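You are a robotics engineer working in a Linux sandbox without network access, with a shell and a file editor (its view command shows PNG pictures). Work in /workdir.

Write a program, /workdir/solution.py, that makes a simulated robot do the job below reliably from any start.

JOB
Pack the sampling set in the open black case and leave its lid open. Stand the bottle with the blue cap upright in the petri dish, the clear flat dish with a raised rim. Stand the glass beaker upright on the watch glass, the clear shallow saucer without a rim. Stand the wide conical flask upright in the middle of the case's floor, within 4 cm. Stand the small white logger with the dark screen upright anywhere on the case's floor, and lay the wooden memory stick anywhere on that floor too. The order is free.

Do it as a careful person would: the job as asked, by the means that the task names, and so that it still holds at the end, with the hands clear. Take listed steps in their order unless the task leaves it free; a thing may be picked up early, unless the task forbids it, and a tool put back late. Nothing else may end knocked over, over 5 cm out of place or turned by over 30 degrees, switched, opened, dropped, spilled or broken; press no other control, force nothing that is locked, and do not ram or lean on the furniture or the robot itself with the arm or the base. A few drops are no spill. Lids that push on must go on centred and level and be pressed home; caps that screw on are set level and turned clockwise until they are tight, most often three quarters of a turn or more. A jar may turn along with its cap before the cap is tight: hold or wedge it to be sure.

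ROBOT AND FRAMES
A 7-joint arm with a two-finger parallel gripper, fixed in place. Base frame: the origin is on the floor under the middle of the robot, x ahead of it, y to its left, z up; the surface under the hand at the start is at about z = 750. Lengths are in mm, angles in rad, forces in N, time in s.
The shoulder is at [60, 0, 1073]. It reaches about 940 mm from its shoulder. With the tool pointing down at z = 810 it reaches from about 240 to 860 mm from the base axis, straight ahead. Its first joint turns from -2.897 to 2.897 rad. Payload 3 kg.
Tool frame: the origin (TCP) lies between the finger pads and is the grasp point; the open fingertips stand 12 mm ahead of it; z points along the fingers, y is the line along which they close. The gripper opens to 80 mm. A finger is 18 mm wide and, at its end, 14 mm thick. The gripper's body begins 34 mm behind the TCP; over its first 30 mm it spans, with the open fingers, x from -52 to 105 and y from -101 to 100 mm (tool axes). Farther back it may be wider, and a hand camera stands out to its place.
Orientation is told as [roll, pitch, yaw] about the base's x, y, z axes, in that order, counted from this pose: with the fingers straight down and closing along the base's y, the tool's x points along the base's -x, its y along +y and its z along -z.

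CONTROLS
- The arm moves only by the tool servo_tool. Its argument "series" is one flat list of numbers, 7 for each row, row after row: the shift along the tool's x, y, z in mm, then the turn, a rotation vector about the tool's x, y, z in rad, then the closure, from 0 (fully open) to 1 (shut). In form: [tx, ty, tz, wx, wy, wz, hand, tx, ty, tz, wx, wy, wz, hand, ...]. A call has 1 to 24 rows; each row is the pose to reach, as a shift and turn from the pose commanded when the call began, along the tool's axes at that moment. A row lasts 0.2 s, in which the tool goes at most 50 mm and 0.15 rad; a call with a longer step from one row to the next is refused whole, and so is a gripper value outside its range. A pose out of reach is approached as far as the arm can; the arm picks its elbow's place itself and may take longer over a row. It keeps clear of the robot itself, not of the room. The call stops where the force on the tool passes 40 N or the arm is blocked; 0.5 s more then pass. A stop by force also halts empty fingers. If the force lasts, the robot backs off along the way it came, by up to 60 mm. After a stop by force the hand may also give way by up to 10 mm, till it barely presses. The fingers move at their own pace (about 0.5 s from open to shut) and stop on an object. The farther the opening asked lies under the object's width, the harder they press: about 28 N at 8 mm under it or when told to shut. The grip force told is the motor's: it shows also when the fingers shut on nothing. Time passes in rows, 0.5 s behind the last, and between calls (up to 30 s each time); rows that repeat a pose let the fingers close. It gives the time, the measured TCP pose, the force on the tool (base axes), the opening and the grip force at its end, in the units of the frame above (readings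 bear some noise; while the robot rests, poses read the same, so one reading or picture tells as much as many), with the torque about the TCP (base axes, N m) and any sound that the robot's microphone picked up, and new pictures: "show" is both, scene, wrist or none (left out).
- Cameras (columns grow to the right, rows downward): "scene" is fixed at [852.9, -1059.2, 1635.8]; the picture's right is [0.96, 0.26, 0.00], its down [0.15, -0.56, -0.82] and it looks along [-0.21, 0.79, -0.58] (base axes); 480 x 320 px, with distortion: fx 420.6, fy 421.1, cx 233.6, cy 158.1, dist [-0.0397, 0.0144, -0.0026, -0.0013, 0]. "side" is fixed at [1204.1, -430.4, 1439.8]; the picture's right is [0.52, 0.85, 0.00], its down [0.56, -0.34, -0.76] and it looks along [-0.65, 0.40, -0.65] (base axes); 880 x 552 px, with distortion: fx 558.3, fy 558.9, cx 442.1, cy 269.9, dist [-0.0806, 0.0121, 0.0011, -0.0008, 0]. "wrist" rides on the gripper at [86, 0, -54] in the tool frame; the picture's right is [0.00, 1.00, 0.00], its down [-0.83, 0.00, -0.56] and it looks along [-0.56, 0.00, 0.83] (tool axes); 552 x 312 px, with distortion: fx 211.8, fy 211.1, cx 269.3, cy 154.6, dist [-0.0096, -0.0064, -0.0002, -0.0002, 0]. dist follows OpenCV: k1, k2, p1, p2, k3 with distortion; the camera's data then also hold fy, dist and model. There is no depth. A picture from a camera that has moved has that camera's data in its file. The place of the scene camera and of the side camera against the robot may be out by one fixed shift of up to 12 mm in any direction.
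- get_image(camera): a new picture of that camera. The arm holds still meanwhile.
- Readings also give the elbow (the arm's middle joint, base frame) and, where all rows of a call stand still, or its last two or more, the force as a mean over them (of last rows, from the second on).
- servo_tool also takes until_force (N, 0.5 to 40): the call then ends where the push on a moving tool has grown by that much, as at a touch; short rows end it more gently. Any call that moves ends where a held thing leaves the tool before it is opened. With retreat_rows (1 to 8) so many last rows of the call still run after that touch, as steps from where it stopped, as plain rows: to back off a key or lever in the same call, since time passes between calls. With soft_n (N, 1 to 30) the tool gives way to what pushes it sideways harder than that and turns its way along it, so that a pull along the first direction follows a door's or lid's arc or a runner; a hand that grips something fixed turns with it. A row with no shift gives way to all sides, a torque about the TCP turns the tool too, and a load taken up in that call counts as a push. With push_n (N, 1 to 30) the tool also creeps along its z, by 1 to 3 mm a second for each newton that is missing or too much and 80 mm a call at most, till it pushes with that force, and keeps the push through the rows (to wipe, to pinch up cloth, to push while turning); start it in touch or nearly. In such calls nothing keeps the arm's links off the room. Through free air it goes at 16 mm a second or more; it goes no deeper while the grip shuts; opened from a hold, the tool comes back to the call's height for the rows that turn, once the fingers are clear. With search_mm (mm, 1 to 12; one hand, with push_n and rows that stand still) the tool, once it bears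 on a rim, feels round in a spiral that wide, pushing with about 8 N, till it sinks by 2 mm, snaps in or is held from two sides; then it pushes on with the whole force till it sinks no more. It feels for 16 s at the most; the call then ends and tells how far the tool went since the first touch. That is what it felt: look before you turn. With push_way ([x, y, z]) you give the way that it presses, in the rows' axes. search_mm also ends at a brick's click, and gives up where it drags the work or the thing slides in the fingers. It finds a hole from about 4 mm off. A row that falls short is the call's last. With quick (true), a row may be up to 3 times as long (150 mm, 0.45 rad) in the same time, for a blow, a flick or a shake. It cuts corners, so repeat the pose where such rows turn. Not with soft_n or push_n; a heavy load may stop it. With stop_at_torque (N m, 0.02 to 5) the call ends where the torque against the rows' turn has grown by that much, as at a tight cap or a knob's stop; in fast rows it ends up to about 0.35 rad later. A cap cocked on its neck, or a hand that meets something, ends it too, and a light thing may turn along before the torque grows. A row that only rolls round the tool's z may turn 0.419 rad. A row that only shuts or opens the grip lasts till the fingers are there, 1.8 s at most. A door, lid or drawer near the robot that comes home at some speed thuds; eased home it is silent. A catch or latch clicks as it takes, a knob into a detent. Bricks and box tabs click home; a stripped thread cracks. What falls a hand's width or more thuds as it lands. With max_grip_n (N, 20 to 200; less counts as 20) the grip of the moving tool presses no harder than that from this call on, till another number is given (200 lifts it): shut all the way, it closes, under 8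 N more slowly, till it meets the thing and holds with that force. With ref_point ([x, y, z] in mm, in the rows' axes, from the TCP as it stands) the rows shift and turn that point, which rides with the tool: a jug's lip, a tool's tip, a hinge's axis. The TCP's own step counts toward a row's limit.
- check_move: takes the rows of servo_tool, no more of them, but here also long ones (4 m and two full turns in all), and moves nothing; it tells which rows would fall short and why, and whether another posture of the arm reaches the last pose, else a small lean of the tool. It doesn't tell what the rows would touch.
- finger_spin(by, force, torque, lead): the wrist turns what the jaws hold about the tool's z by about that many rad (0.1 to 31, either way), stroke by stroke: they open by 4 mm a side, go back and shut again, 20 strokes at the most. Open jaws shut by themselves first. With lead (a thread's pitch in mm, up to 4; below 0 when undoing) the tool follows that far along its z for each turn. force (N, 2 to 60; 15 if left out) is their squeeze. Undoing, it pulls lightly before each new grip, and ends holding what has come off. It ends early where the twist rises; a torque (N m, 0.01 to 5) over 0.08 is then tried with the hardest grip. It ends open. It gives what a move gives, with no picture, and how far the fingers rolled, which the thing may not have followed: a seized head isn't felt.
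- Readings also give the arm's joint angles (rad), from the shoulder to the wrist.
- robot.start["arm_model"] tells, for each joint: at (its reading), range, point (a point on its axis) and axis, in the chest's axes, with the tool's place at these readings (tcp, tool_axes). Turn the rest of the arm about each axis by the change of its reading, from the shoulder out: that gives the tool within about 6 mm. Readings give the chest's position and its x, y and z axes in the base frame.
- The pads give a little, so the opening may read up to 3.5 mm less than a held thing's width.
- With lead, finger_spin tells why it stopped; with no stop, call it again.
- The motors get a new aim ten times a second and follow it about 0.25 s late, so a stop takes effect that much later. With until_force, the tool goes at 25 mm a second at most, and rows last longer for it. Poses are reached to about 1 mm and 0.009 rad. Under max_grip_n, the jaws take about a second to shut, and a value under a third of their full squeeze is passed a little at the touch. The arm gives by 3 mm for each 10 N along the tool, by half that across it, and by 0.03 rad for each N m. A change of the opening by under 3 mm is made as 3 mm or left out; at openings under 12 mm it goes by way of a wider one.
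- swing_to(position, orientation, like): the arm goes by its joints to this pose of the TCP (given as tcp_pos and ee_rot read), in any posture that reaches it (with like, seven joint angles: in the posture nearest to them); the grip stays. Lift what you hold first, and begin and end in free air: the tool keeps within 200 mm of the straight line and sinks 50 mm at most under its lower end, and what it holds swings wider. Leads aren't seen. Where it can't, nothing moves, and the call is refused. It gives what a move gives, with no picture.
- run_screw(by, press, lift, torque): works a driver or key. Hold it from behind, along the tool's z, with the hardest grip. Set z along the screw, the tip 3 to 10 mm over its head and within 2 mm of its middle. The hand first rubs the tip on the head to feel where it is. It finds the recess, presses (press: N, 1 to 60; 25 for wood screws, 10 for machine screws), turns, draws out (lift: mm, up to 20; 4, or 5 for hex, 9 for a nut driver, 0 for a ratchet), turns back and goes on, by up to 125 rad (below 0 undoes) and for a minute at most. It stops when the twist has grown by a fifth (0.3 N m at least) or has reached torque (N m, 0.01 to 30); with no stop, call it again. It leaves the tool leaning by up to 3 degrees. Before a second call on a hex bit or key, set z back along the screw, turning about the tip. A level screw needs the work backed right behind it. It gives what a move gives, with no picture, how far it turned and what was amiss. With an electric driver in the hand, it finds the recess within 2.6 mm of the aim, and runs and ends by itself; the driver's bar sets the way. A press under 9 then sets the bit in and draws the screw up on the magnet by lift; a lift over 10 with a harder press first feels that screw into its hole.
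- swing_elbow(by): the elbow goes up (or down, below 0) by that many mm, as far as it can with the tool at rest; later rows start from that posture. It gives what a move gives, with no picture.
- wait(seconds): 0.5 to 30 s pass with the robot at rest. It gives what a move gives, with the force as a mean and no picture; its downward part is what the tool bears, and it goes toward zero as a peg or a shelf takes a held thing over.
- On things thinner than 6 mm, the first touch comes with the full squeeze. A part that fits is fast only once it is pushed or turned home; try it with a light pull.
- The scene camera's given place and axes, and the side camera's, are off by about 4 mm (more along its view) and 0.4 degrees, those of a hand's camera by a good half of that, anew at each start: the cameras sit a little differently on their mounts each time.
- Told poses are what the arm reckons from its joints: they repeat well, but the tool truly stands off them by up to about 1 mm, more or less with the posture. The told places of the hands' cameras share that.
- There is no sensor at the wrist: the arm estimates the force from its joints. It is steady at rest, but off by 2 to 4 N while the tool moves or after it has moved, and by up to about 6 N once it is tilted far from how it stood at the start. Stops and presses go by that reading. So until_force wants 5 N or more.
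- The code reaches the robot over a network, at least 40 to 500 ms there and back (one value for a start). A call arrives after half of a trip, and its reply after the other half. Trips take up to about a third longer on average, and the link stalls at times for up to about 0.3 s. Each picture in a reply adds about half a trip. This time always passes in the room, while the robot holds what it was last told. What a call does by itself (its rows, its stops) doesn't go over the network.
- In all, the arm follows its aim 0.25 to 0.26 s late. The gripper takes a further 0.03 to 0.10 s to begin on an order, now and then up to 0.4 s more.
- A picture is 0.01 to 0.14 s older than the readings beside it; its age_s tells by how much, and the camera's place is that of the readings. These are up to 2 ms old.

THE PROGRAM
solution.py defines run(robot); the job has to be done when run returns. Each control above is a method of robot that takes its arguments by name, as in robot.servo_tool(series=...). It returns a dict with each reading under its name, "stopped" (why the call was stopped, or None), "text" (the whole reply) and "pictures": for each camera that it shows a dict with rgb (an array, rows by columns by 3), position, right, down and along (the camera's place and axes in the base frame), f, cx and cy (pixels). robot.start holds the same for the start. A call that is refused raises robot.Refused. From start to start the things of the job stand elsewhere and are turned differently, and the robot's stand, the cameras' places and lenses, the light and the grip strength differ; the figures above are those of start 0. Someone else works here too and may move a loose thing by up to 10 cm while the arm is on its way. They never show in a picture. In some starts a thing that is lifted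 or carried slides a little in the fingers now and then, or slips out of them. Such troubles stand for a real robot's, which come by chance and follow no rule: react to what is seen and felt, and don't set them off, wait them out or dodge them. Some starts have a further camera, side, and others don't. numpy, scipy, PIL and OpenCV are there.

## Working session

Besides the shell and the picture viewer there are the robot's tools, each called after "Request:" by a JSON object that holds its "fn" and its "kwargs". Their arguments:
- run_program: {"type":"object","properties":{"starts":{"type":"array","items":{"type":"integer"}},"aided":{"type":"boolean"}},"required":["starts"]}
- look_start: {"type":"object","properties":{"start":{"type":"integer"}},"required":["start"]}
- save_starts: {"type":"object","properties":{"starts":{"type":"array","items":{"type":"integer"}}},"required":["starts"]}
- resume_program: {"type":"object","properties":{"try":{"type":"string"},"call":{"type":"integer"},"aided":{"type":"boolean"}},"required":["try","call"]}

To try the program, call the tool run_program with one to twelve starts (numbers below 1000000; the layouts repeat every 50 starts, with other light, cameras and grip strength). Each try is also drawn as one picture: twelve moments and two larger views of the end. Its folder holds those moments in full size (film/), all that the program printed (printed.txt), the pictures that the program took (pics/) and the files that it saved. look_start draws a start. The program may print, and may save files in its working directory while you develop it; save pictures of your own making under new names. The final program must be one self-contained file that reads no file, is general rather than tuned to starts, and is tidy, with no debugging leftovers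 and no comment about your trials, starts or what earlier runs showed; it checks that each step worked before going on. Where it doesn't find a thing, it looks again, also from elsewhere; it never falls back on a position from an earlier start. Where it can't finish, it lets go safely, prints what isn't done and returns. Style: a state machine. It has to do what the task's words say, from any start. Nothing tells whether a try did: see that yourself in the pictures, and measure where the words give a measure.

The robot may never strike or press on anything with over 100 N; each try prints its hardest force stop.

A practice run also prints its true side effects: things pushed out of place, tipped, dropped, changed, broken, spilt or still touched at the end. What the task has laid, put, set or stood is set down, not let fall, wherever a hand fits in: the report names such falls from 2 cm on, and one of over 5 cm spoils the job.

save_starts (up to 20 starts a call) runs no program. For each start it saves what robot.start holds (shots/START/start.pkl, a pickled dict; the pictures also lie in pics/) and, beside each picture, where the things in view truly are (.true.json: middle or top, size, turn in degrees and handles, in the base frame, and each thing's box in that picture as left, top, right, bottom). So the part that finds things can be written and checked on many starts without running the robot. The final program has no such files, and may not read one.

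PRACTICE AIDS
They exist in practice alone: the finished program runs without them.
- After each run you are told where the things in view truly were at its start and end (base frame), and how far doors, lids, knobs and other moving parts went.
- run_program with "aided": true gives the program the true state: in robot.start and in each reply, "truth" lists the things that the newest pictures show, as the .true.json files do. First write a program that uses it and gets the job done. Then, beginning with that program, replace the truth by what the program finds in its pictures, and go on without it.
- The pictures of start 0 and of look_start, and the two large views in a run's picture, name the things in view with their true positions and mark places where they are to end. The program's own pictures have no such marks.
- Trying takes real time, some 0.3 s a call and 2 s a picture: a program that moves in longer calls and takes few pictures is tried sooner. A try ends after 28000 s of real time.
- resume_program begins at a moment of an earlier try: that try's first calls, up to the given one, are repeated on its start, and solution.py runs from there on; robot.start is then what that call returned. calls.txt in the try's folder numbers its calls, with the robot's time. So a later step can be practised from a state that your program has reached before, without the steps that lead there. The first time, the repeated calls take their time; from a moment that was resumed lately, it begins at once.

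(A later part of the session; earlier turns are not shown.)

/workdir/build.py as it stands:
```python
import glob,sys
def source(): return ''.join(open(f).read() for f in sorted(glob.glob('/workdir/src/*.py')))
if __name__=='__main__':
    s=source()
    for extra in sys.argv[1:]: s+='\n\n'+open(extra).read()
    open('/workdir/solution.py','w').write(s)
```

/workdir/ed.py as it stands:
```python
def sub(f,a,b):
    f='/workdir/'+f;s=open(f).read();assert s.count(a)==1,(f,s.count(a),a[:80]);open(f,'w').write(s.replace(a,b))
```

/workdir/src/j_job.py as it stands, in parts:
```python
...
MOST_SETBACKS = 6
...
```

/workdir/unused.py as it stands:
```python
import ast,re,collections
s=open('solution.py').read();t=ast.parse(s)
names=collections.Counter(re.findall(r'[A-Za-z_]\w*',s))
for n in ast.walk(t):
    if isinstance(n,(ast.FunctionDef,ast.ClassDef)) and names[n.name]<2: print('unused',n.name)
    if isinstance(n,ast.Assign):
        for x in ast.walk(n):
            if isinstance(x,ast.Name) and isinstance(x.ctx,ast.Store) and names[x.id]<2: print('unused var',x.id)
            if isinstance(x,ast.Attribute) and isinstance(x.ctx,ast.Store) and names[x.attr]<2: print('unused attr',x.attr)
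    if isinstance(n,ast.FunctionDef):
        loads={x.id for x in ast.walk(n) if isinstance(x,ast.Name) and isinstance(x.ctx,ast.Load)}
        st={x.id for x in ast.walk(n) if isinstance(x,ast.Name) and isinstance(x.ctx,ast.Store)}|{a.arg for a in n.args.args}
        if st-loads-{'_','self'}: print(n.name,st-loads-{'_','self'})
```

View /workdir/runs/033_start407/film.png

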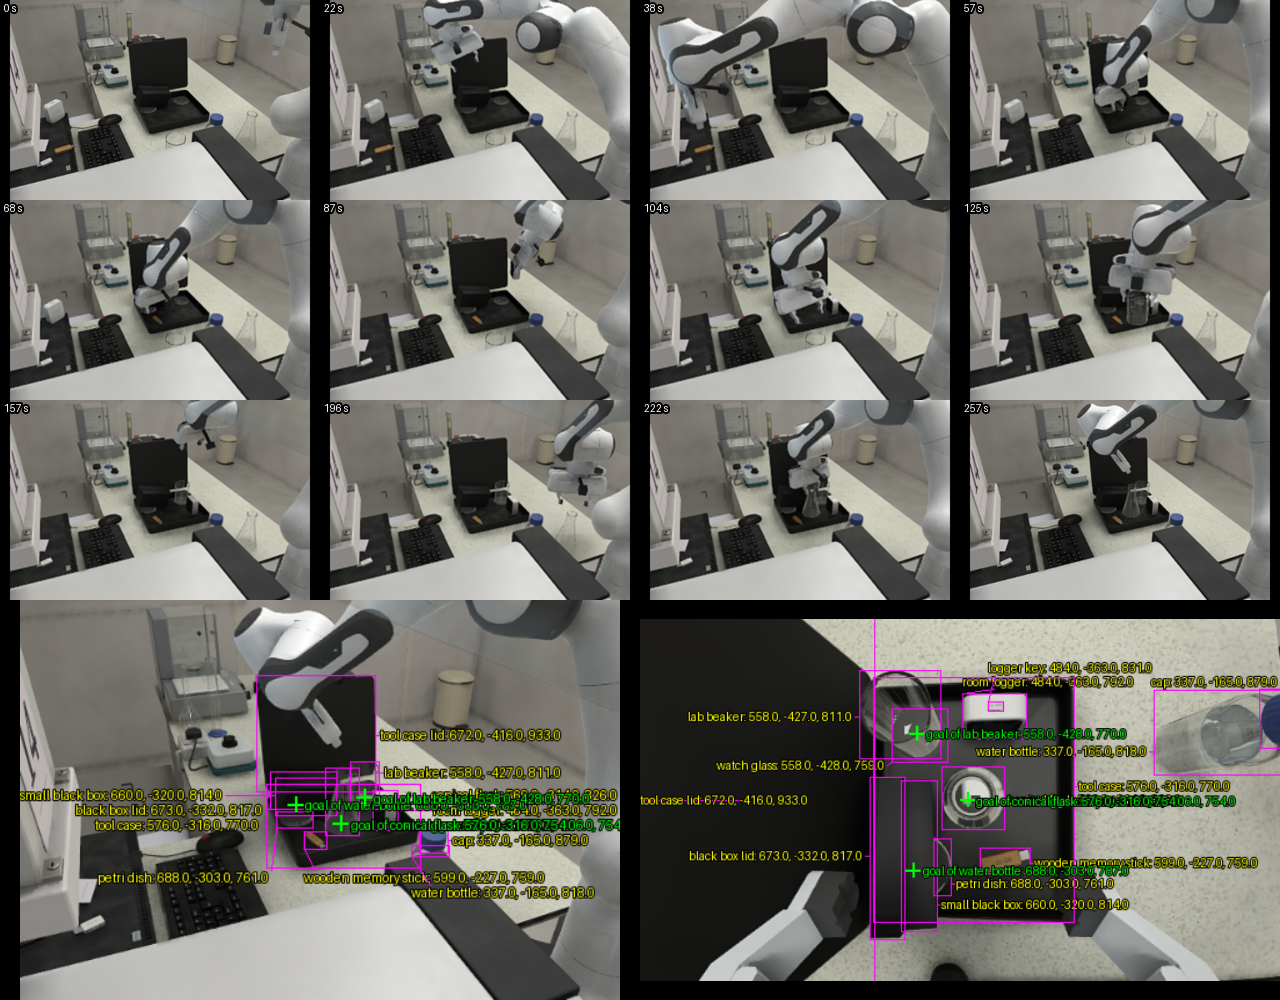

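View /workdir/runs/033_start400/film.png

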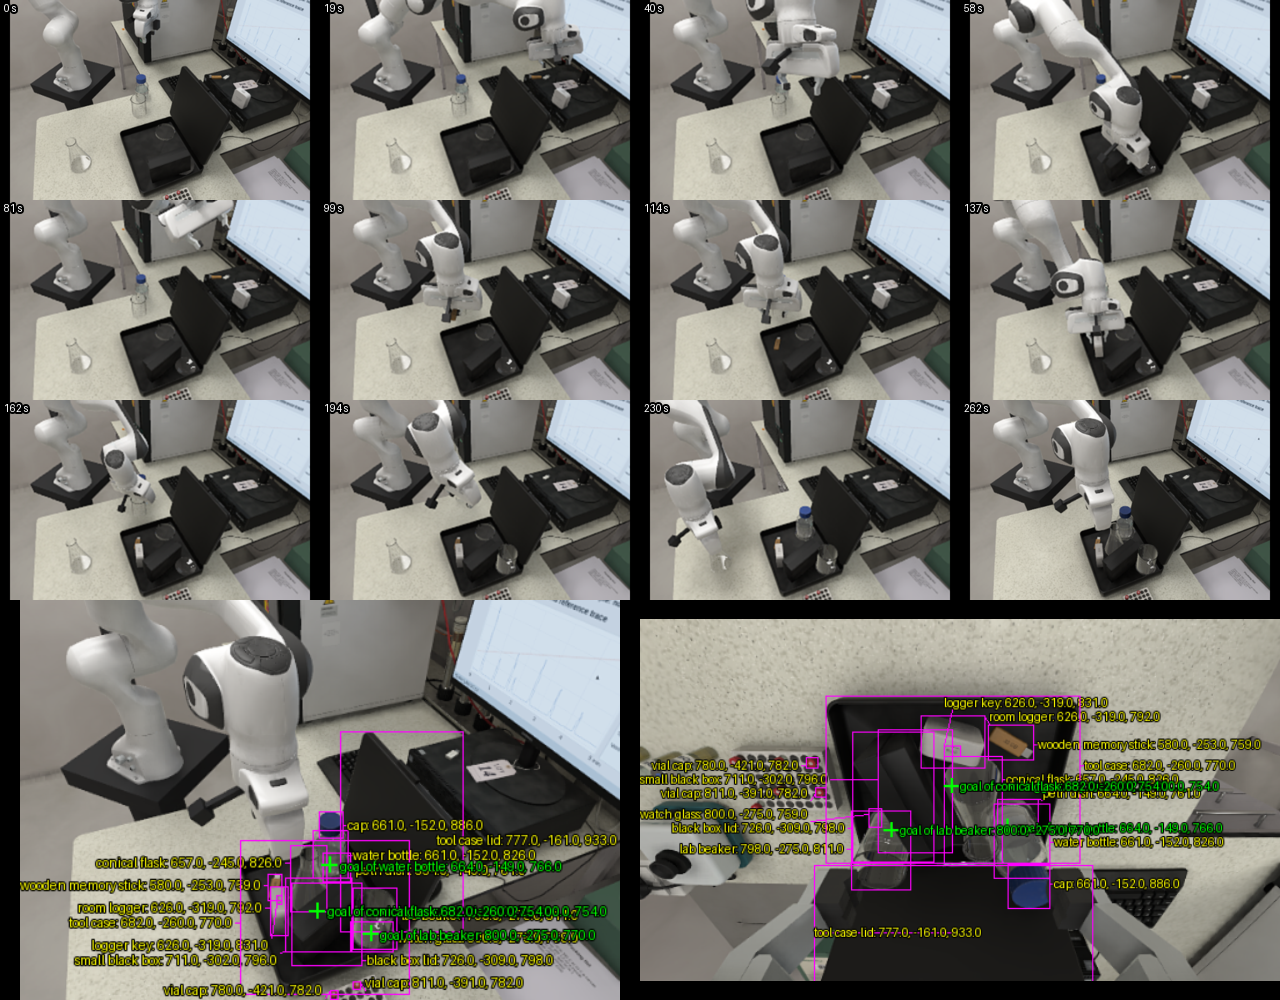

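```bash
cd /workdir; cp solution.py bak/solution_033.py; ls runs/033_start400; head -20 runs/033_start400/calls.txt | cut -c1-220; grep -l "left the tool" runs/033_*/calls.txt
```

```text
calls.txt
film
film.png
pics
printed.txt
solution.py
1 2.8 s swing_to
2 2.9 s get_image
3 4.6 s swing_to
4 4.7 s get_image
5 6.9 s swing_to
6 7.0 s get_image
7 9.2 s swing_to
8 9.3 s get_image
9 13.1 s swing_to
10 14.8 s swing_to
11 14.8 s get_image
12 16.7 s swing_to
13 19.4 s swing_to
14 19.5 s get_image
15 23.3 s swing_to
16 25.5 s swing_to
17 25.6 s get_image
18 28.2 s swing_to
19 28.3 s get_image
20 30.6 s swing_to
```

```bash
cd /workdir; cat src/j_job.py
```

```text
# ---------------------------------------------------------------- the job

MOST_SETBACKS = 6
FIRM_SQUEEZE, LIGHT_SQUEEZE = 11.0, 1.5


class Packer:
    """The job as a state machine: each state is a method that returns the next one, or None at the end."""

    def __init__(self, robot):
        self.arm, self.world = Arm(robot), World()
        self.scout = Scout(self.arm, self.world)
        self.setbacks, self.unreviewed, self.second_round = Counter(), set(), False
        self.kind = self.move = self.path = self.berth = self.box_home = None

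    def run(self):
        state = self.survey
        while state:
            try:
                state = state()
            except Exception as error:
                print(f"The step '{state.__name__}' failed: {error!r}")
                state = self.finish if state == self.give_up else self.give_up

    def survey(self):
        """Find the furniture and the things to pack."""
        if not self.scout.find_furniture():
            return self.finish
        self.scout.find_vessels()
        self.scout.find_small_things()
        self.world.unseen = []
        return self.inspect_case

    def inspect_case(self):
        """Find the dishes, and see whether the black box leaves room for the vessels."""
        self.arm.jaws(FULL_OPENING)
        self.scout.find_in_case()
        if not box_in_the_way(self.world) or self.setbacks[BOX] >= 2:
            return self.choose
        if not self.setbacks[BOX]:
            self.box_home = self.world.spots[BOX].copy()
        self.kind = BOX
        self.setbacks[BOX] += 1
        if not Footprint(self.world.box).on_side:
            return self.push_box
        self.move = plan_box_shift(self.world, self.box_home, self.arm.joints, self.arm.opening)
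        return self.approach if self.move else self.choose

    def push_box(self):
        """Push the flat box a little off the middle with shut fingers."""
        arm, plan = self.arm, plan_box_push(self.world, self.box_home, self.arm.joints)
        if not plan:
            return self.choose
        swings, (over, _, before, pushed) = plan
        arm.jaws(0)
        if arm.swing(swings):
            if arm.slide((before, 6), until_force=8):
                arm.slide((pushed, 3), until_force=7)
            arm.slide((before, 10), (over, 12))
        return self.inspect_case

    def choose(self):
        """Take up the first thing that is still to be packed and can be."""
        world, hand = self.world, (self.arm.joints, self.arm.opening)
        for kind in world.unpacked():
            self.kind, world.returning = kind, {kind} & set(world.toppled)
            if self.setbacks[kind] > MOST_SETBACKS:
                continue
            if kind in world.toppled:
                self.move = plan_picking(world, kind, *hand)
                if self.move:
                    return self.take_toppled
                continue
            if kind not in world.spots:
                return self.search
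            if not world.has_berth(kind):
                continue
            if kind is BEAKER and not self.scout.spout_known:
                return self.examine
            self.move = plan_picking(world, kind, *hand) or plan_freeing(world, kind, *hand)
            if self.move:
                return self.approach
        return self.review

    def search(self):
        """Look all over for a thing that hasn't been found."""
        self.setbacks[self.kind] += 1 if self.scout.find_anywhere(self.kind) else MOST_SETBACKS + 1
        if self.world.in_place(self.kind):
            self.world.packed.add(self.kind)
        return self.choose

    def examine(self):
        """Find the beaker's spout, since the open fingers only fit beside it."""
        return self.choose if self.scout.find_spout() else self.relocate

    def approach(self):
        """Bring the open hand before the thing, seeing on the way that it is still there."""
        arm, kind = self.arm, self.kind
        arm.jaws(max(arm.asked, self.move.grip.opening))
        demands = (0.2, 5) if self.setbacks[kind] else (0.3, 4)
        if not arm.swing(self.move.swings) or (kind is not BOX and not self.scout.confirm(kind, arm.view(), *demands)):
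            return self.relocate
        arm.jaws(self.move.grip.opening)
        stance = stance_at(self.world.spots[kind], self.move.held)
        if not arm.slide((backed_off(stance, 32), 5), until_force=8):
            self.world.note_bump(arm.aim)
        elif kind is BOX or self.scout.shows(kind, arm.view(), 0.15, 6):
            return self.grasp
        arm.slide((backed_off(stance, APPROACH), 12))
        return self.relocate

    def relocate(self):
        """Look for a thing that may not be where it was thought to be."""
        world, kind = self.world, self.kind
        if kind is BOX:
            return self.inspect_case
        self.setbacks[kind] += 1
        world.toppled.pop(kind, None)
        if not self.scout.find_again(kind, world.spots[kind]):
            del world.spots[kind]
        elif world.in_place(kind):
            world.packed.add(kind)
        return self.choose

    def grasp(self):
        """Seat the thing in the hand and lift it with an eased grip, which won't flick it away should it slip."""
        arm, stance = self.arm, stance_at(self.world.spots[self.kind], self.move.held)
        arm.slide((stance, 5), until_force=7)
        if np.linalg.norm(arm.tool[:3, 3] - stance[:3]) < 3:
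            arm.jaws(self.move.grip.width - FIRM_SQUEEZE)
            arm.jaws(max(arm.opening - LIGHT_SQUEEZE, 0))
            if self.holding() and arm.slide((shifted(stance, LIFT * UP), 8)) and self.holding():
                return self.try_hold
        self.world.failed_grips.append(self.move.grip)
        return self.release

    def try_hold(self):
        """See how the lifted thing sits in the hand; if it has slid far, stand it down to take it anew."""
        slid = self.kind is not BOX and self.note_slide(self.arm.view()) > 8
        if slid and self.setbacks[self.kind] < MOST_SETBACKS - 2:
            self.touch_down(self.world.spots[self.kind][2] + self.move.held[2])
            return self.release
        return self.hoist if self.move.shift is None else self.shift

    def shift(self):
        """Take the thing a short way and stand it down again, or back where it was if that is blocked."""
        (*track, low), lifted = self.move.shift, self.arm.stance
        self.arm.slide(*[(stance, 5) for stance in track], until_force=10)
        if not self.touch_down(low[2]) and self.holding():
            self.arm.slide((lifted, 5))
            self.touch_down(lifted[2] - LIFT)
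        return self.release if self.holding() else self.recover

    def release(self):
        """Let go of a thing that isn't packed yet."""
        if self.holding():
            self.world.spots[self.kind][:2] = self.held_frame()[:2, 3]
        self.let_go()
        return self.relocate

    def hoist(self):
        """Raise the thing gently from among its neighbours."""
        self.arm.slide((plan_hoist(self.world, self.kind, self.move, self.arm.joints), 8))
        return self.carry if self.holding() else self.recover

    def carry(self):
        """Swing the thing over its berth."""
        plan = plan_placing(self.world, self.kind, self.move.held, self.move.grip, self.arm.joints)
        if not plan:
            return self.turn_back
        swings, self.path, self.berth = plan
        arrived = self.arm.swing(swings)
        if not self.holding():
            return self.recover
        return self.aim if arrived else self.retry

    def aim(self):
        """See that the thing hasn't slid in the hand and that its dish is still below."""
        view, dish = self.arm.view(), DISH_FOR.get(self.kind)
        slid = self.note_slide(view)
        gone = dish and self.scout.finds_elsewhere(dish, [view], placed(self.kind.solids, self.held_frame()))
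        return self.retry if slid or gone else self.set_down

    def set_down(self):
        """Lower the thing till it touches, and let go if that is on its berth."""
        arm, low = self.arm, self.path[SET_STEP]
        arm.slide(*[(stance, 5) for stance in self.path[1:4]], until_force=7)
        down = self.touch_down(low[2])
        if not self.holding():
            return self.recover
        if not down and not self.world.returning:
            self.note_slide(arm.view())
            if self.held_frame()[2, 3] > self.berth[2] + 8:
                self.world.note_bump(arm.aim)
                arm.slide((self.path[0], 8))
                return self.retry
        self.world.spots[self.kind] = np.append(self.held_frame()[:2, 3], self.berth[2:])
        self.world.fallen.discard(self.kind)
        self.scout.evidence[self.kind] = []
        self.let_go()
        self.unreviewed = {*PACKING_ORDER, *SEAT}
        return self.check

    def retry(self):
        """Go for the berth again with what is known now, unless that has failed too often."""
        self.setbacks[self.kind] += 1
        allowed = MOST_SETBACKS + (3 if self.world.returning else 0)
        return self.turn_back if self.setbacks[self.kind] > allowed else self.carry

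    def turn_back(self):
        """Take a thing that can't be packed back to where it stood, or else stand it straight down."""
        if not self.world.returning:
            self.world.returning.add(self.kind)
            self.setbacks[self.kind] += 2
            return self.carry
        self.stand_down()
        return self.release

    def check(self):
        """See that the thing stands where it was put. Off its berth, a vessel is then measured anew."""
        if not self.scout.confirm(self.kind, self.arm.view(), 0.25, 6):
            return self.relocate
        if self.world.in_place(self.kind):
            self.world.packed.add(self.kind)
            return self.choose
        self.setbacks[self.kind] += self.kind is LOGGER
        return self.choose if self.kind is LOGGER else self.relocate

    def recover(self):
        """Look for a thing that has slipped out of the hand."""
        self.world.fallen.add(self.kind)
        self.world.spots[self.kind] = self.world.below(self.held_frame()[:3, 3])
        self.arm.jaws(FULL_OPENING)
        return self.relocate

    def take_toppled(self):
        """Lift a toppled thing with a firm grip, so that it can be turned upright and stood on a free spot."""
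        arm, world, grip = self.arm, self.world, self.move.grip
        arm.jaws(max(arm.asked, grip.opening))
        if not arm.swing(self.move.swings) or not self.scout.shows_toppled(self.kind, arm.view()):
            return self.relocate
        arm.jaws(grip.opening)
        stance = world.stances(self.kind, self.move.held)
        if arm.slide((stance, 5), until_force=7):
            arm.jaws(grip.width - FIRM_SQUEEZE)
            if self.holding() and arm.slide((shifted(stance, LIFT * UP), 8)) and self.holding():
                del world.toppled[self.kind]
                return self.hoist
        world.failed_grips.append(grip)
        self.let_go()
        return self.relocate

    def review(self):
        """Look the case over from above, and see to any packed thing that doesn't show in its place."""
        world, scout = self.world, self.scout
        doubtful, dishes = self.unreviewed & world.packed, self.unreviewed & set(SEAT) & set(world.spots)
        self.arm.jaws(FULL_OPENING)
        views = []
        for views in scout.tour(world.case, CASE_STOPS, 2) if doubtful else ():
            doubtful = {kind for kind in doubtful if not any(scout.confirm(kind, view, 0.3, 4) for view in views[::-1])}
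            if not doubtful:
                break
        for dish in dishes if views else ():
            scout.finds_elsewhere(dish, views)
        self.unreviewed = doubtful | {kind for kind in world.packed if not world.in_place(kind)}
        if not self.unreviewed:
            return self.finish if not world.unpacked() or self.second_round else self.start_over
        self.kind = self.unreviewed.pop()
        world.packed.remove(self.kind)
        return self.relocate

    def start_over(self):
        """Give whatever is still unpacked a few more goes, with a fresh look at its dish."""
        self.second_round = True
        for kind in self.world.unpacked():
            self.setbacks[kind] = min(self.setbacks[kind], MOST_SETBACKS - 3)
        dishes = [dish for kind, dish in DISH_FOR.items() if kind in self.world.unpacked()]
        if dishes:
            self.scout.find_dishes_again(dishes)
        return self.choose

    def give_up(self):
        """Stand down whatever is held."""
        if self.move and self.holding():
            self.stand_down()
            self.let_go()
        return self.finish

    def finish(self):
        left = [kind.name for kind in self.world.unpacked()]
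        print("Not done: " + ", ".join(left) if left else "All five things are packed.")

    def holding(self):
        arm = self.arm
        squeezing = arm.asked < arm.opening and arm.reading["finger_force"] > 2
        return squeezing and abs(arm.opening - self.move.grip.width) < 6

    def held_frame(self):
        return self.arm.aim @ inverse(stance_pose(self.move.held))

    def note_slide(self, view):
        """How far the picture shows the held thing to have slid, which is allowed for from here on."""
        frame = self.held_frame()
        slide = slide_in_hand(self.kind, frame, self.arm.aim, view)
        self.move = self.move._replace(held=shifted(self.move.held, -slide @ frame[:3, :3]))
        return np.linalg.norm(slide)

    def touch_down(self, level):
        """Lower what is held till it meets its support; true if the hand is then as low as that level."""
        arm, height = self.arm, self.arm.aim[2, 3] - level
        arm.slide((moved(arm.aim, min(5 - height, 0) * UP), 3), (moved(arm.aim, -(height + 14) * UP), 1), until_force=5)
        return arm.tool[2, 3] < level + 8

    def stand_down(self):
        self.arm.slide((moved(self.arm.aim, (BENCH_Z - 40 - self.held_frame()[2, 3]) * UP), 4), until_force=7)

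    def let_go(self):
        self.arm.jaws(self.move.grip.opening)
        self.arm.slide((backed_off(self.arm.stance, APPROACH), 12))


def run(robot):
    Packer(robot).run()
```

```bash
cd /workdir && cat src/h_robot.py src/i_scout.py
```

```text
# ---------------------------------------------------------------- driving the robot

class Arm:
    """The robot's controls, with the last readings and the pose and opening last asked for."""

    def __init__(self, robot):
        self.robot, self.reading = robot, robot.start
        self.aim, self.asked = self.tool, FULL_OPENING
        self.mount = camera_mount(robot.start["pictures"]["wrist"], self.joints, self.tool, self.opening)

    @property
    def joints(self):
        return np.array(self.reading["joint angles"])

    @property
    def opening(self):
        return self.reading["opening"]

    @property
    def tool(self):
        return pose(Rotation.from_euler("xyz", self.reading["ee_rot"]).as_matrix() @ TOOL_DOWN, self.reading["tcp_pos"])

    @property
    def stance(self):
        return stance_of(self.aim)

    def note(self, reply, aim):
        """Take in a move's reply; true if the tool got where it was sent."""
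        self.reading = reply
        arrived = not reply["stopped"] and np.linalg.norm(self.tool[:3, 3] - aim[:3, 3]) < 5
        self.aim = aim if arrived else self.tool
        return arrived

    def swing(self, postures):
        """Go by the joints through the postures; false if that was cut short."""
        for joints in postures:
            goal = tool_pose(joints)
            angles = Rotation.from_matrix(goal[:3, :3] @ TOOL_DOWN).as_euler("xyz")
            try:
                arrived = self.note(self.robot.swing_to(position=goal[:3, 3].tolist(), orientation=angles.tolist(),
                                                        like=joints.tolist()), goal)
            except self.robot.Refused:
                arrived = self.slide(*[(tool, 25) for tool in tool_pose(segment(self.joints, joints, 9)[1:])])
            if not arrived or np.abs(self.joints - joints).max() > 0.5:
                return False
        return True

    def slide(self, *legs, **options):
        """Go straight through legs of (stance or pose, mm a row); false if that was cut short."""
        poses = [self.aim]
        for goal, pace in legs:
            goal = stance_pose(goal) if goal.ndim == 1 else goal
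            way = inverse(poses[-1]) @ goal
            count = int(max(np.linalg.norm(way[:3, 3]) / pace, np.linalg.norm(rotvec(way[:3, :3])) / 0.08) + 0.999)
            first = poses[-1]
            poses += [between(first, goal, (k + 1) / count) for k in range(count)]
        poses = poses[1:] or poses
        for chunk in range(0, len(poses), 24):
            steps = inverse(self.aim) @ np.array(poses[chunk:chunk + 24])
            closure = np.full(len(steps), 1 - self.asked / FULL_OPENING)
            series = np.column_stack([steps[:, :3, 3], rotvec(steps[:, :3, :3]), closure])
            if not self.note(self.robot.servo_tool(series=series.ravel().tolist(), **options), self.aim @ steps[-1]):
                return False
        return True

    def jaws(self, opening):
        if opening != self.asked:
            self.asked = opening
            self.slide()

    def views_in(self, reply):
        return [View(picture, self.joints, self.opening, self.tool @ self.mount if camera == "wrist" else None)
                for camera, picture in reply["pictures"].items()]

    def view(self):
        return self.views_in(self.robot.get_image(camera="wrist"))[0]


# ---------------------------------------------------------------- looking for things

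# Stops of the hand's camera: what it aims at and from where, in the frame of the workstation, the case or a thing.
OVERVIEW_STOPS = [((100, -20, 0), (20, -380, 480)), ((260, -450, 0), (0, -480, 480)),
                  ((200, -300, 0), (60, -650, 520)), ((150, -150, 0), (200, -400, 500))]
BENCH_STOPS = [((x, y, 0), (x, y, z)) for x, y, z in (
    (0, -400, 440), (80, -700, 440), (230, -720, 400), (-20, -550, 330), (250, -350, 400),
    (0, -300, 350), (50, -800, 350), (330, -620, 400), (-130, -350, 400))]
COMPUTER_STOPS = [((x, 70, 110), eye) for x, eye in (
    (170, (100, -60, 340)), (170, (260, -60, 340)), (80, (40, -20, 300)),
    (260, (220, -20, 290)), (170, (170, 20, 330)))]
CASE_STOPS = [((0, 20, 10), eye) for eye in (
    (-150, -40, 330), (0, -170, 330), (150, -40, 330), (0, -10, 340), (-130, -130, 290), (130, -130, 290))]
CLOSE_STOPS = [((0, 0, 40), eye) for eye in (
    (-70, 70, 300), (-70, -70, 300), (20, 0, 330), (-160, 0, 270), (30, 130, 320), (30, -130, 320), (-40, 0, 430))]
TOPPLED_STOPS = [((x, 0, 0), (4 * x, 0, z)) for x, z in ((35, 140), (-35, 140), (0, 260))]
SPOUT_STOPS = [((0, 0, 100), (0, 0, z)) for z in (260, 320, 400)]


def slide_in_hand(kind, frame, tool, view):
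    """The way by which a held thing has slid from that frame; nothing unless the picture shows it clearly."""
    matcher, across = kind.looks.matcher(), tool[:3, 1]
    guesses = [moved(frame, aside * np.cross(across, UP) - down * UP)
               for aside, down in grid(range(-12, 13, 6), range(0, 37, 6))]
    fits = [fit(guess, [view], matcher, SHIFT, (9, 6, 3)) for guess in guesses]
    slides = np.array([found[:3, 3] - frame[:3, 3] for found, _ in fits])
    agreed = np.array([agreed for _, agreed in fits]) * (np.abs(slides @ across) < 6) * (slides[:, 2] < 5)
    far = np.linalg.norm(slides - np.outer(slides @ across, across), axis=1) > 6
    unmoved = np.max(agreed[~far], initial=fit(frame, [view], matcher, SHIFT, (4, 3))[1])
    best = np.argmax(agreed)
    return (slides[best] - slides[best] @ across * across) * (agreed[best] > max(unmoved + 0.1, 0.3))


class Scout:
    """Finds the things, taking the hand's camera to where it needs pictures from."""

    def __init__(self, arm, world):
        self.arm, self.world = arm, world
        self.evidence, self.spout_known = {}, False

    def find_furniture(self):
        """Find the workstation and the case, looking again from high above the bench while they show poorly."""
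        world, views = self.world, self.arm.views_in(self.arm.robot.start)
        for stops in ([], OVERVIEW_STOPS[:2], OVERVIEW_STOPS[2:]):
            views += next(self.tour(world.workstation, stops, 2), [])
            world.workstation, first = find_workstation(views)
            world.case, second = find_case(views, world.workstation)
            if min(first, second) > 0.33:
                return True
        return min(first, second) > 0.2

    def refit_furniture(self, views):
        def refitted(frame, hulls, blocks, others):
            better, agreed = fit(frame, views, dark_outline(hulls, blocks, others + world.box), LEVEL, (8, 5, 3))
            return better if agreed > 0.3 else frame

        world, case_blocks = self.world, [CASE_BODY, LID]
        world.case = refitted(world.case, CASE_HULLS, case_blocks, placed([COMPUTER, MONITOR], world.workstation))
        world.workstation = refitted(world.workstation, WORKSTATION_HULLS, [COMPUTER, KEYBOARD],
                                     placed(case_blocks, world.case))

    def tour(self, frame, stops, least):
        """Look from the stops in turn; from the least number on, yield the pictures taken so far."""
        views = []
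        for stop in stops:
            swings = plan_look(self.world, self.arm.joints, self.arm.mount, *apply(frame, stop))
            if swings is not None and self.arm.swing(swings):
                views.append(self.arm.view())
                if len(views) >= least:
                    yield views
        if 0 < len(views) < least:
            yield views

    def seek(self, kind, views, middle, reach, level=None, least=None, blinds=()):
        """Search the pictures for the thing, within reach of the middle and on that level if one is given."""
        world, chart = self.world, Chart(middle, reach, 1.5 if kind in SEAT else 2)
        ground = world.ground(chart, dishes=kind not in SEAT)
        allowed = world.vacant(kind, chart) & (level is None or ground == level)
        frame, agreed = kind.looks.search(views, chart, ground, allowed, [*world.blinds(), *blinds])
        if agreed < (least or kind.looks.least):
            return False
        self.evidence[kind], world.spots[kind] = list(views), spot_of(frame)
        self.spout_known &= kind is not BEAKER
        return True

    def seek_toppled(self, kind, views, middle, reach):
        """Search the pictures for the thing as toppled, and see from close by whether it is, or stands after all."""
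        if kind not in TOPPLED:
            return False
        world, chart, looks = self.world, Chart(middle, reach, 3), TOPPLED[kind].looks
        ground, allowed = world.ground(chart), world.vacant(kind, chart)
        frame, agreed = search_toppled(kind, views, chart, ground, allowed, world.blinds())
        if agreed < looks.least:
            return False
        middle, matcher = apply(frame, [kind.height / 2 * UP])[0], looks.matcher(world.blinds())
        world.toppled[kind] = frame
        close = next(self.tour(flat_pose(*middle, np.arctan2(frame[1, 2], frame[0, 2])), TOPPLED_STOPS, 3), [])
        frame, agreed = fit(world.toppled.pop(kind), views + close, matcher, TUMBLE, (5, 4, 3))
        if self.seek(kind, views + close, middle, 40, least=max(kind.looks.least, agreed - 0.05)):
            return True
        if frame[2, 2] > 0.95 or fit(frame, close, matcher, QUIVER, (3,))[1] < looks.least - 0.05:
            return False
        world.toppled[kind] = key_upwards(frame, views + close, world.blinds()) if kind is LOGGER else frame
        world.spots[kind] = world.below(middle)
        world.fallen.add(kind)
        return True

    def seek_missing(self, kinds, *where):
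        """Seek those of the kinds that aren't known yet; true once all are."""
        return all([kind in self.world.spots or self.seek(kind, *where) for kind in kinds])

    def find_vessels(self):
        for views in self.tour(self.world.workstation, BENCH_STOPS, 2):
            self.refit_furniture(views)
            middle = apply(self.world.workstation, [(150, -530, 0)])[0]
            if self.seek_missing([BOTTLE, BEAKER, FLASK], views[-3:], middle, 520, BENCH_Z):
                break

    def find_small_things(self):
        middle = apply(self.world.workstation, [(170, 110, 0)])[0]
        for views in self.tour(self.world.workstation, COMPUTER_STOPS, 2):
            where = views[-3:], middle, 230, BENCH_Z + COMPUTER_TOP
            if self.seek_missing([LOGGER, STICK], *where):
                self.seek(WHITE_STICK, *where)
                break

    def find_in_case(self):
        """Find the dishes, the black box if it is in or by the case, and whatever else may stand close by."""
        world = self.world
        for views in self.tour(world.case, CASE_STOPS, 4):
            self.refit_furniture(views)
            world.spots.pop(BOX, None)
            world.box, agreed = find_box(views, world.case)
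            world.clutter = find_clutter(views, world.case)
            if world.box:
                world.spots[BOX] = Footprint(world.box).spot
            if self.seek_dishes(list(SEAT), views) and abs(agreed - BOX_LEAST) > 0.05:
                break

    def seek_dishes(self, dishes, views):
        """Seek the dishes afresh, a plainly seen watch glass first, since it could pass for the petri dish."""
        where = views[-4:], self.world.case[:2, 3], 180, FLOOR_LEVEL
        for dish in dishes:
            self.world.spots.pop(dish, None)
        if WATCH_GLASS in dishes:
            self.seek(WATCH_GLASS, *where, least=0.7)
        return self.seek_missing(dishes, *where)

    def find_dishes_again(self, dishes):
        return any(self.seek_dishes(dishes, views) for views in self.tour(self.world.case, CASE_STOPS, 4))

    def find_again(self, kind, near):
        """Look from above for a thing that should be near that point; true if it is found."""
        frame = flat_pose(*near[:3], np.arctan2(near[1], near[0]))
        for views in self.tour(frame, CLOSE_STOPS, 2):
            stands = self.seek(kind, views[-3:], near, 170)
            doubtful = kind in self.world.fallen or (len(views) > 2 and not stands)
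            if (doubtful and self.seek_toppled(kind, views[-3:], near, 200)) or stands:
                return True
        return False

    def find_anywhere(self, kind):
        """Look for a thing on the bench, on the computer and in the case; true if it is found."""
        world = self.world
        for frame, stops, reach in ((world.case, CASE_STOPS, 260), (world.workstation, BENCH_STOPS, 300),
                                    (world.workstation, COMPUTER_STOPS, 300)):
            for views in self.tour(frame, stops, 2):
                middle = np.mean([view.on_level(view.centre, BENCH_Z)[0] for view in views[-2:]], 0)
                where = views[-3:], middle, reach
                if self.seek(kind, *where) and self.find_again(kind, world.spots.pop(kind)):
                    return True
                if kind in world.fallen and self.seek_toppled(kind, *where):
                    return True
        return False

    def finds_elsewhere(self, dish, views, blinds=()):
        """Whether the pictures show the dish's spot, but the dish clearly better at another, which is then noted."""
        world, before, solids = self.world, self.world.spots[dish], [*self.world.blinds(), *blinds]
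        if any(view.sees(before[:3] + ring(dish.radius, dish.height), solids).mean() > 0.4 for view in views):
            agreed = dish.looks.refit(spot_frame(before), views, solids)[1]
            self.seek(dish, views, world.case[:2, 3], 180, FLOOR_LEVEL, max(0.45, agreed + 0.18), blinds)
        return np.linalg.norm(world.spots[dish][:2] - before[:2]) > 3

    def shows(self, kind, view, least, leeway):
        """Whether the picture shows the thing at its spot; along the line of sight it tells little."""
        known = spot_frame(self.world.spots[kind])
        frame, agreed = kind.looks.refit(known, [view], self.world.blinds())
        off, sight = frame[:3, 3] - known[:3, 3], unit(known[:3, 3] + kind.height * UP - view.eye)
        return agreed > least and np.linalg.norm(off - 0.7 * (off @ sight) * sight) < leeway

    def shows_toppled(self, kind, view):
        matcher = TOPPLED[kind].looks.matcher(self.world.blinds())
        return fit(self.world.toppled[kind], [view], matcher, QUIVER, (5, 3))[1] > 0.2

    def confirm(self, kind, view, least, leeway):
        """Whether the picture shows the thing at its spot, which is then fitted anew to all pictures that do."""
        if not self.shows(kind, view, least, leeway):
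            return False
        self.evidence[kind].append(view)
        frame = kind.looks.refit(spot_frame(self.world.spots[kind]), self.evidence[kind], self.world.blinds())[0]
        self.world.spots[kind] = spot_of(frame)
        return True

    def find_spout(self):
        """Look down on the beaker to see how it is turned; false if it is gone."""
        spots = self.world.spots
        views = next(self.tour(spot_frame(spots[BEAKER]), SPOUT_STOPS, 1), [])
        if not all(self.confirm(BEAKER, view, 0.3, 4) for view in views):
            return False
        spots[BEAKER][3], self.spout_known = spout_yaw(spot_frame(spots[BEAKER]), self.evidence[BEAKER]), True
        return True
```

```bash
cd /workdir && cp -r src bak/src_033 && python - <<'E'
from ed import sub
f='src/j_job.py'
sub(f,'''        """Look for a thing that has slipped out of the hand."""
''','''        """Look for a thing that has slipped out of the hand."""
        print(f"The {self.kind.name} slipped out of the hand; looking for it.")
''')
sub(f,'''        if slid and self.setbacks[self.kind] < MOST_SETBACKS - 2:
''','''        if slid and self.setbacks[self.kind] < MOST_SETBACKS - 2:
            print(f"The {self.kind.name} slid in the fingers; taking it anew.")
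''')
E
python build.py && python unused.py; diff solution.py bak/solution_033.py; grep -n "^BOX = \|^STICK = \|^BOTTLE = " -A1 solution.py | cut -c1-160; python -c "import solution"
```

```text
unlike_inside {'middle'}
2177d2176
<             print(f"The {self.kind.name} slid in the fingers; taking it anew.")
2268d2266
<         print(f"The {self.kind.name} slipped out of the hand; looking for it.")
1033:BOTTLE = Kind("bottle", BOTTLE_LOOKS, [Cone(0, 100, 35, 35), Cone(100, 116, 35, 22), Cone(116, 142, 23.5, 23.5)],
1034-              round_cover((35, 6), (35, 24), (35, 42), (35, 60), (35, 78), (35, 96), (23.5, 122), (23.5, 136)),
--
1047:STICK = Kind("wooden memory stick", STICK_LOOKS, [Block((-10.5, -32, 0), (10.5, 32, 10))],
1048-             block_cover(10.5, 32, 10, 4.5),
--
1057:BOX = Kind("black box", None, [Block((-76, -27, 0), (76, 27, 87))], block_cover(76, 27, 87, 9),
1058-           [Grip(ALONG, t, 70, 50, 80, abs(t)) for t in tilts(0, 15, 30)])
```

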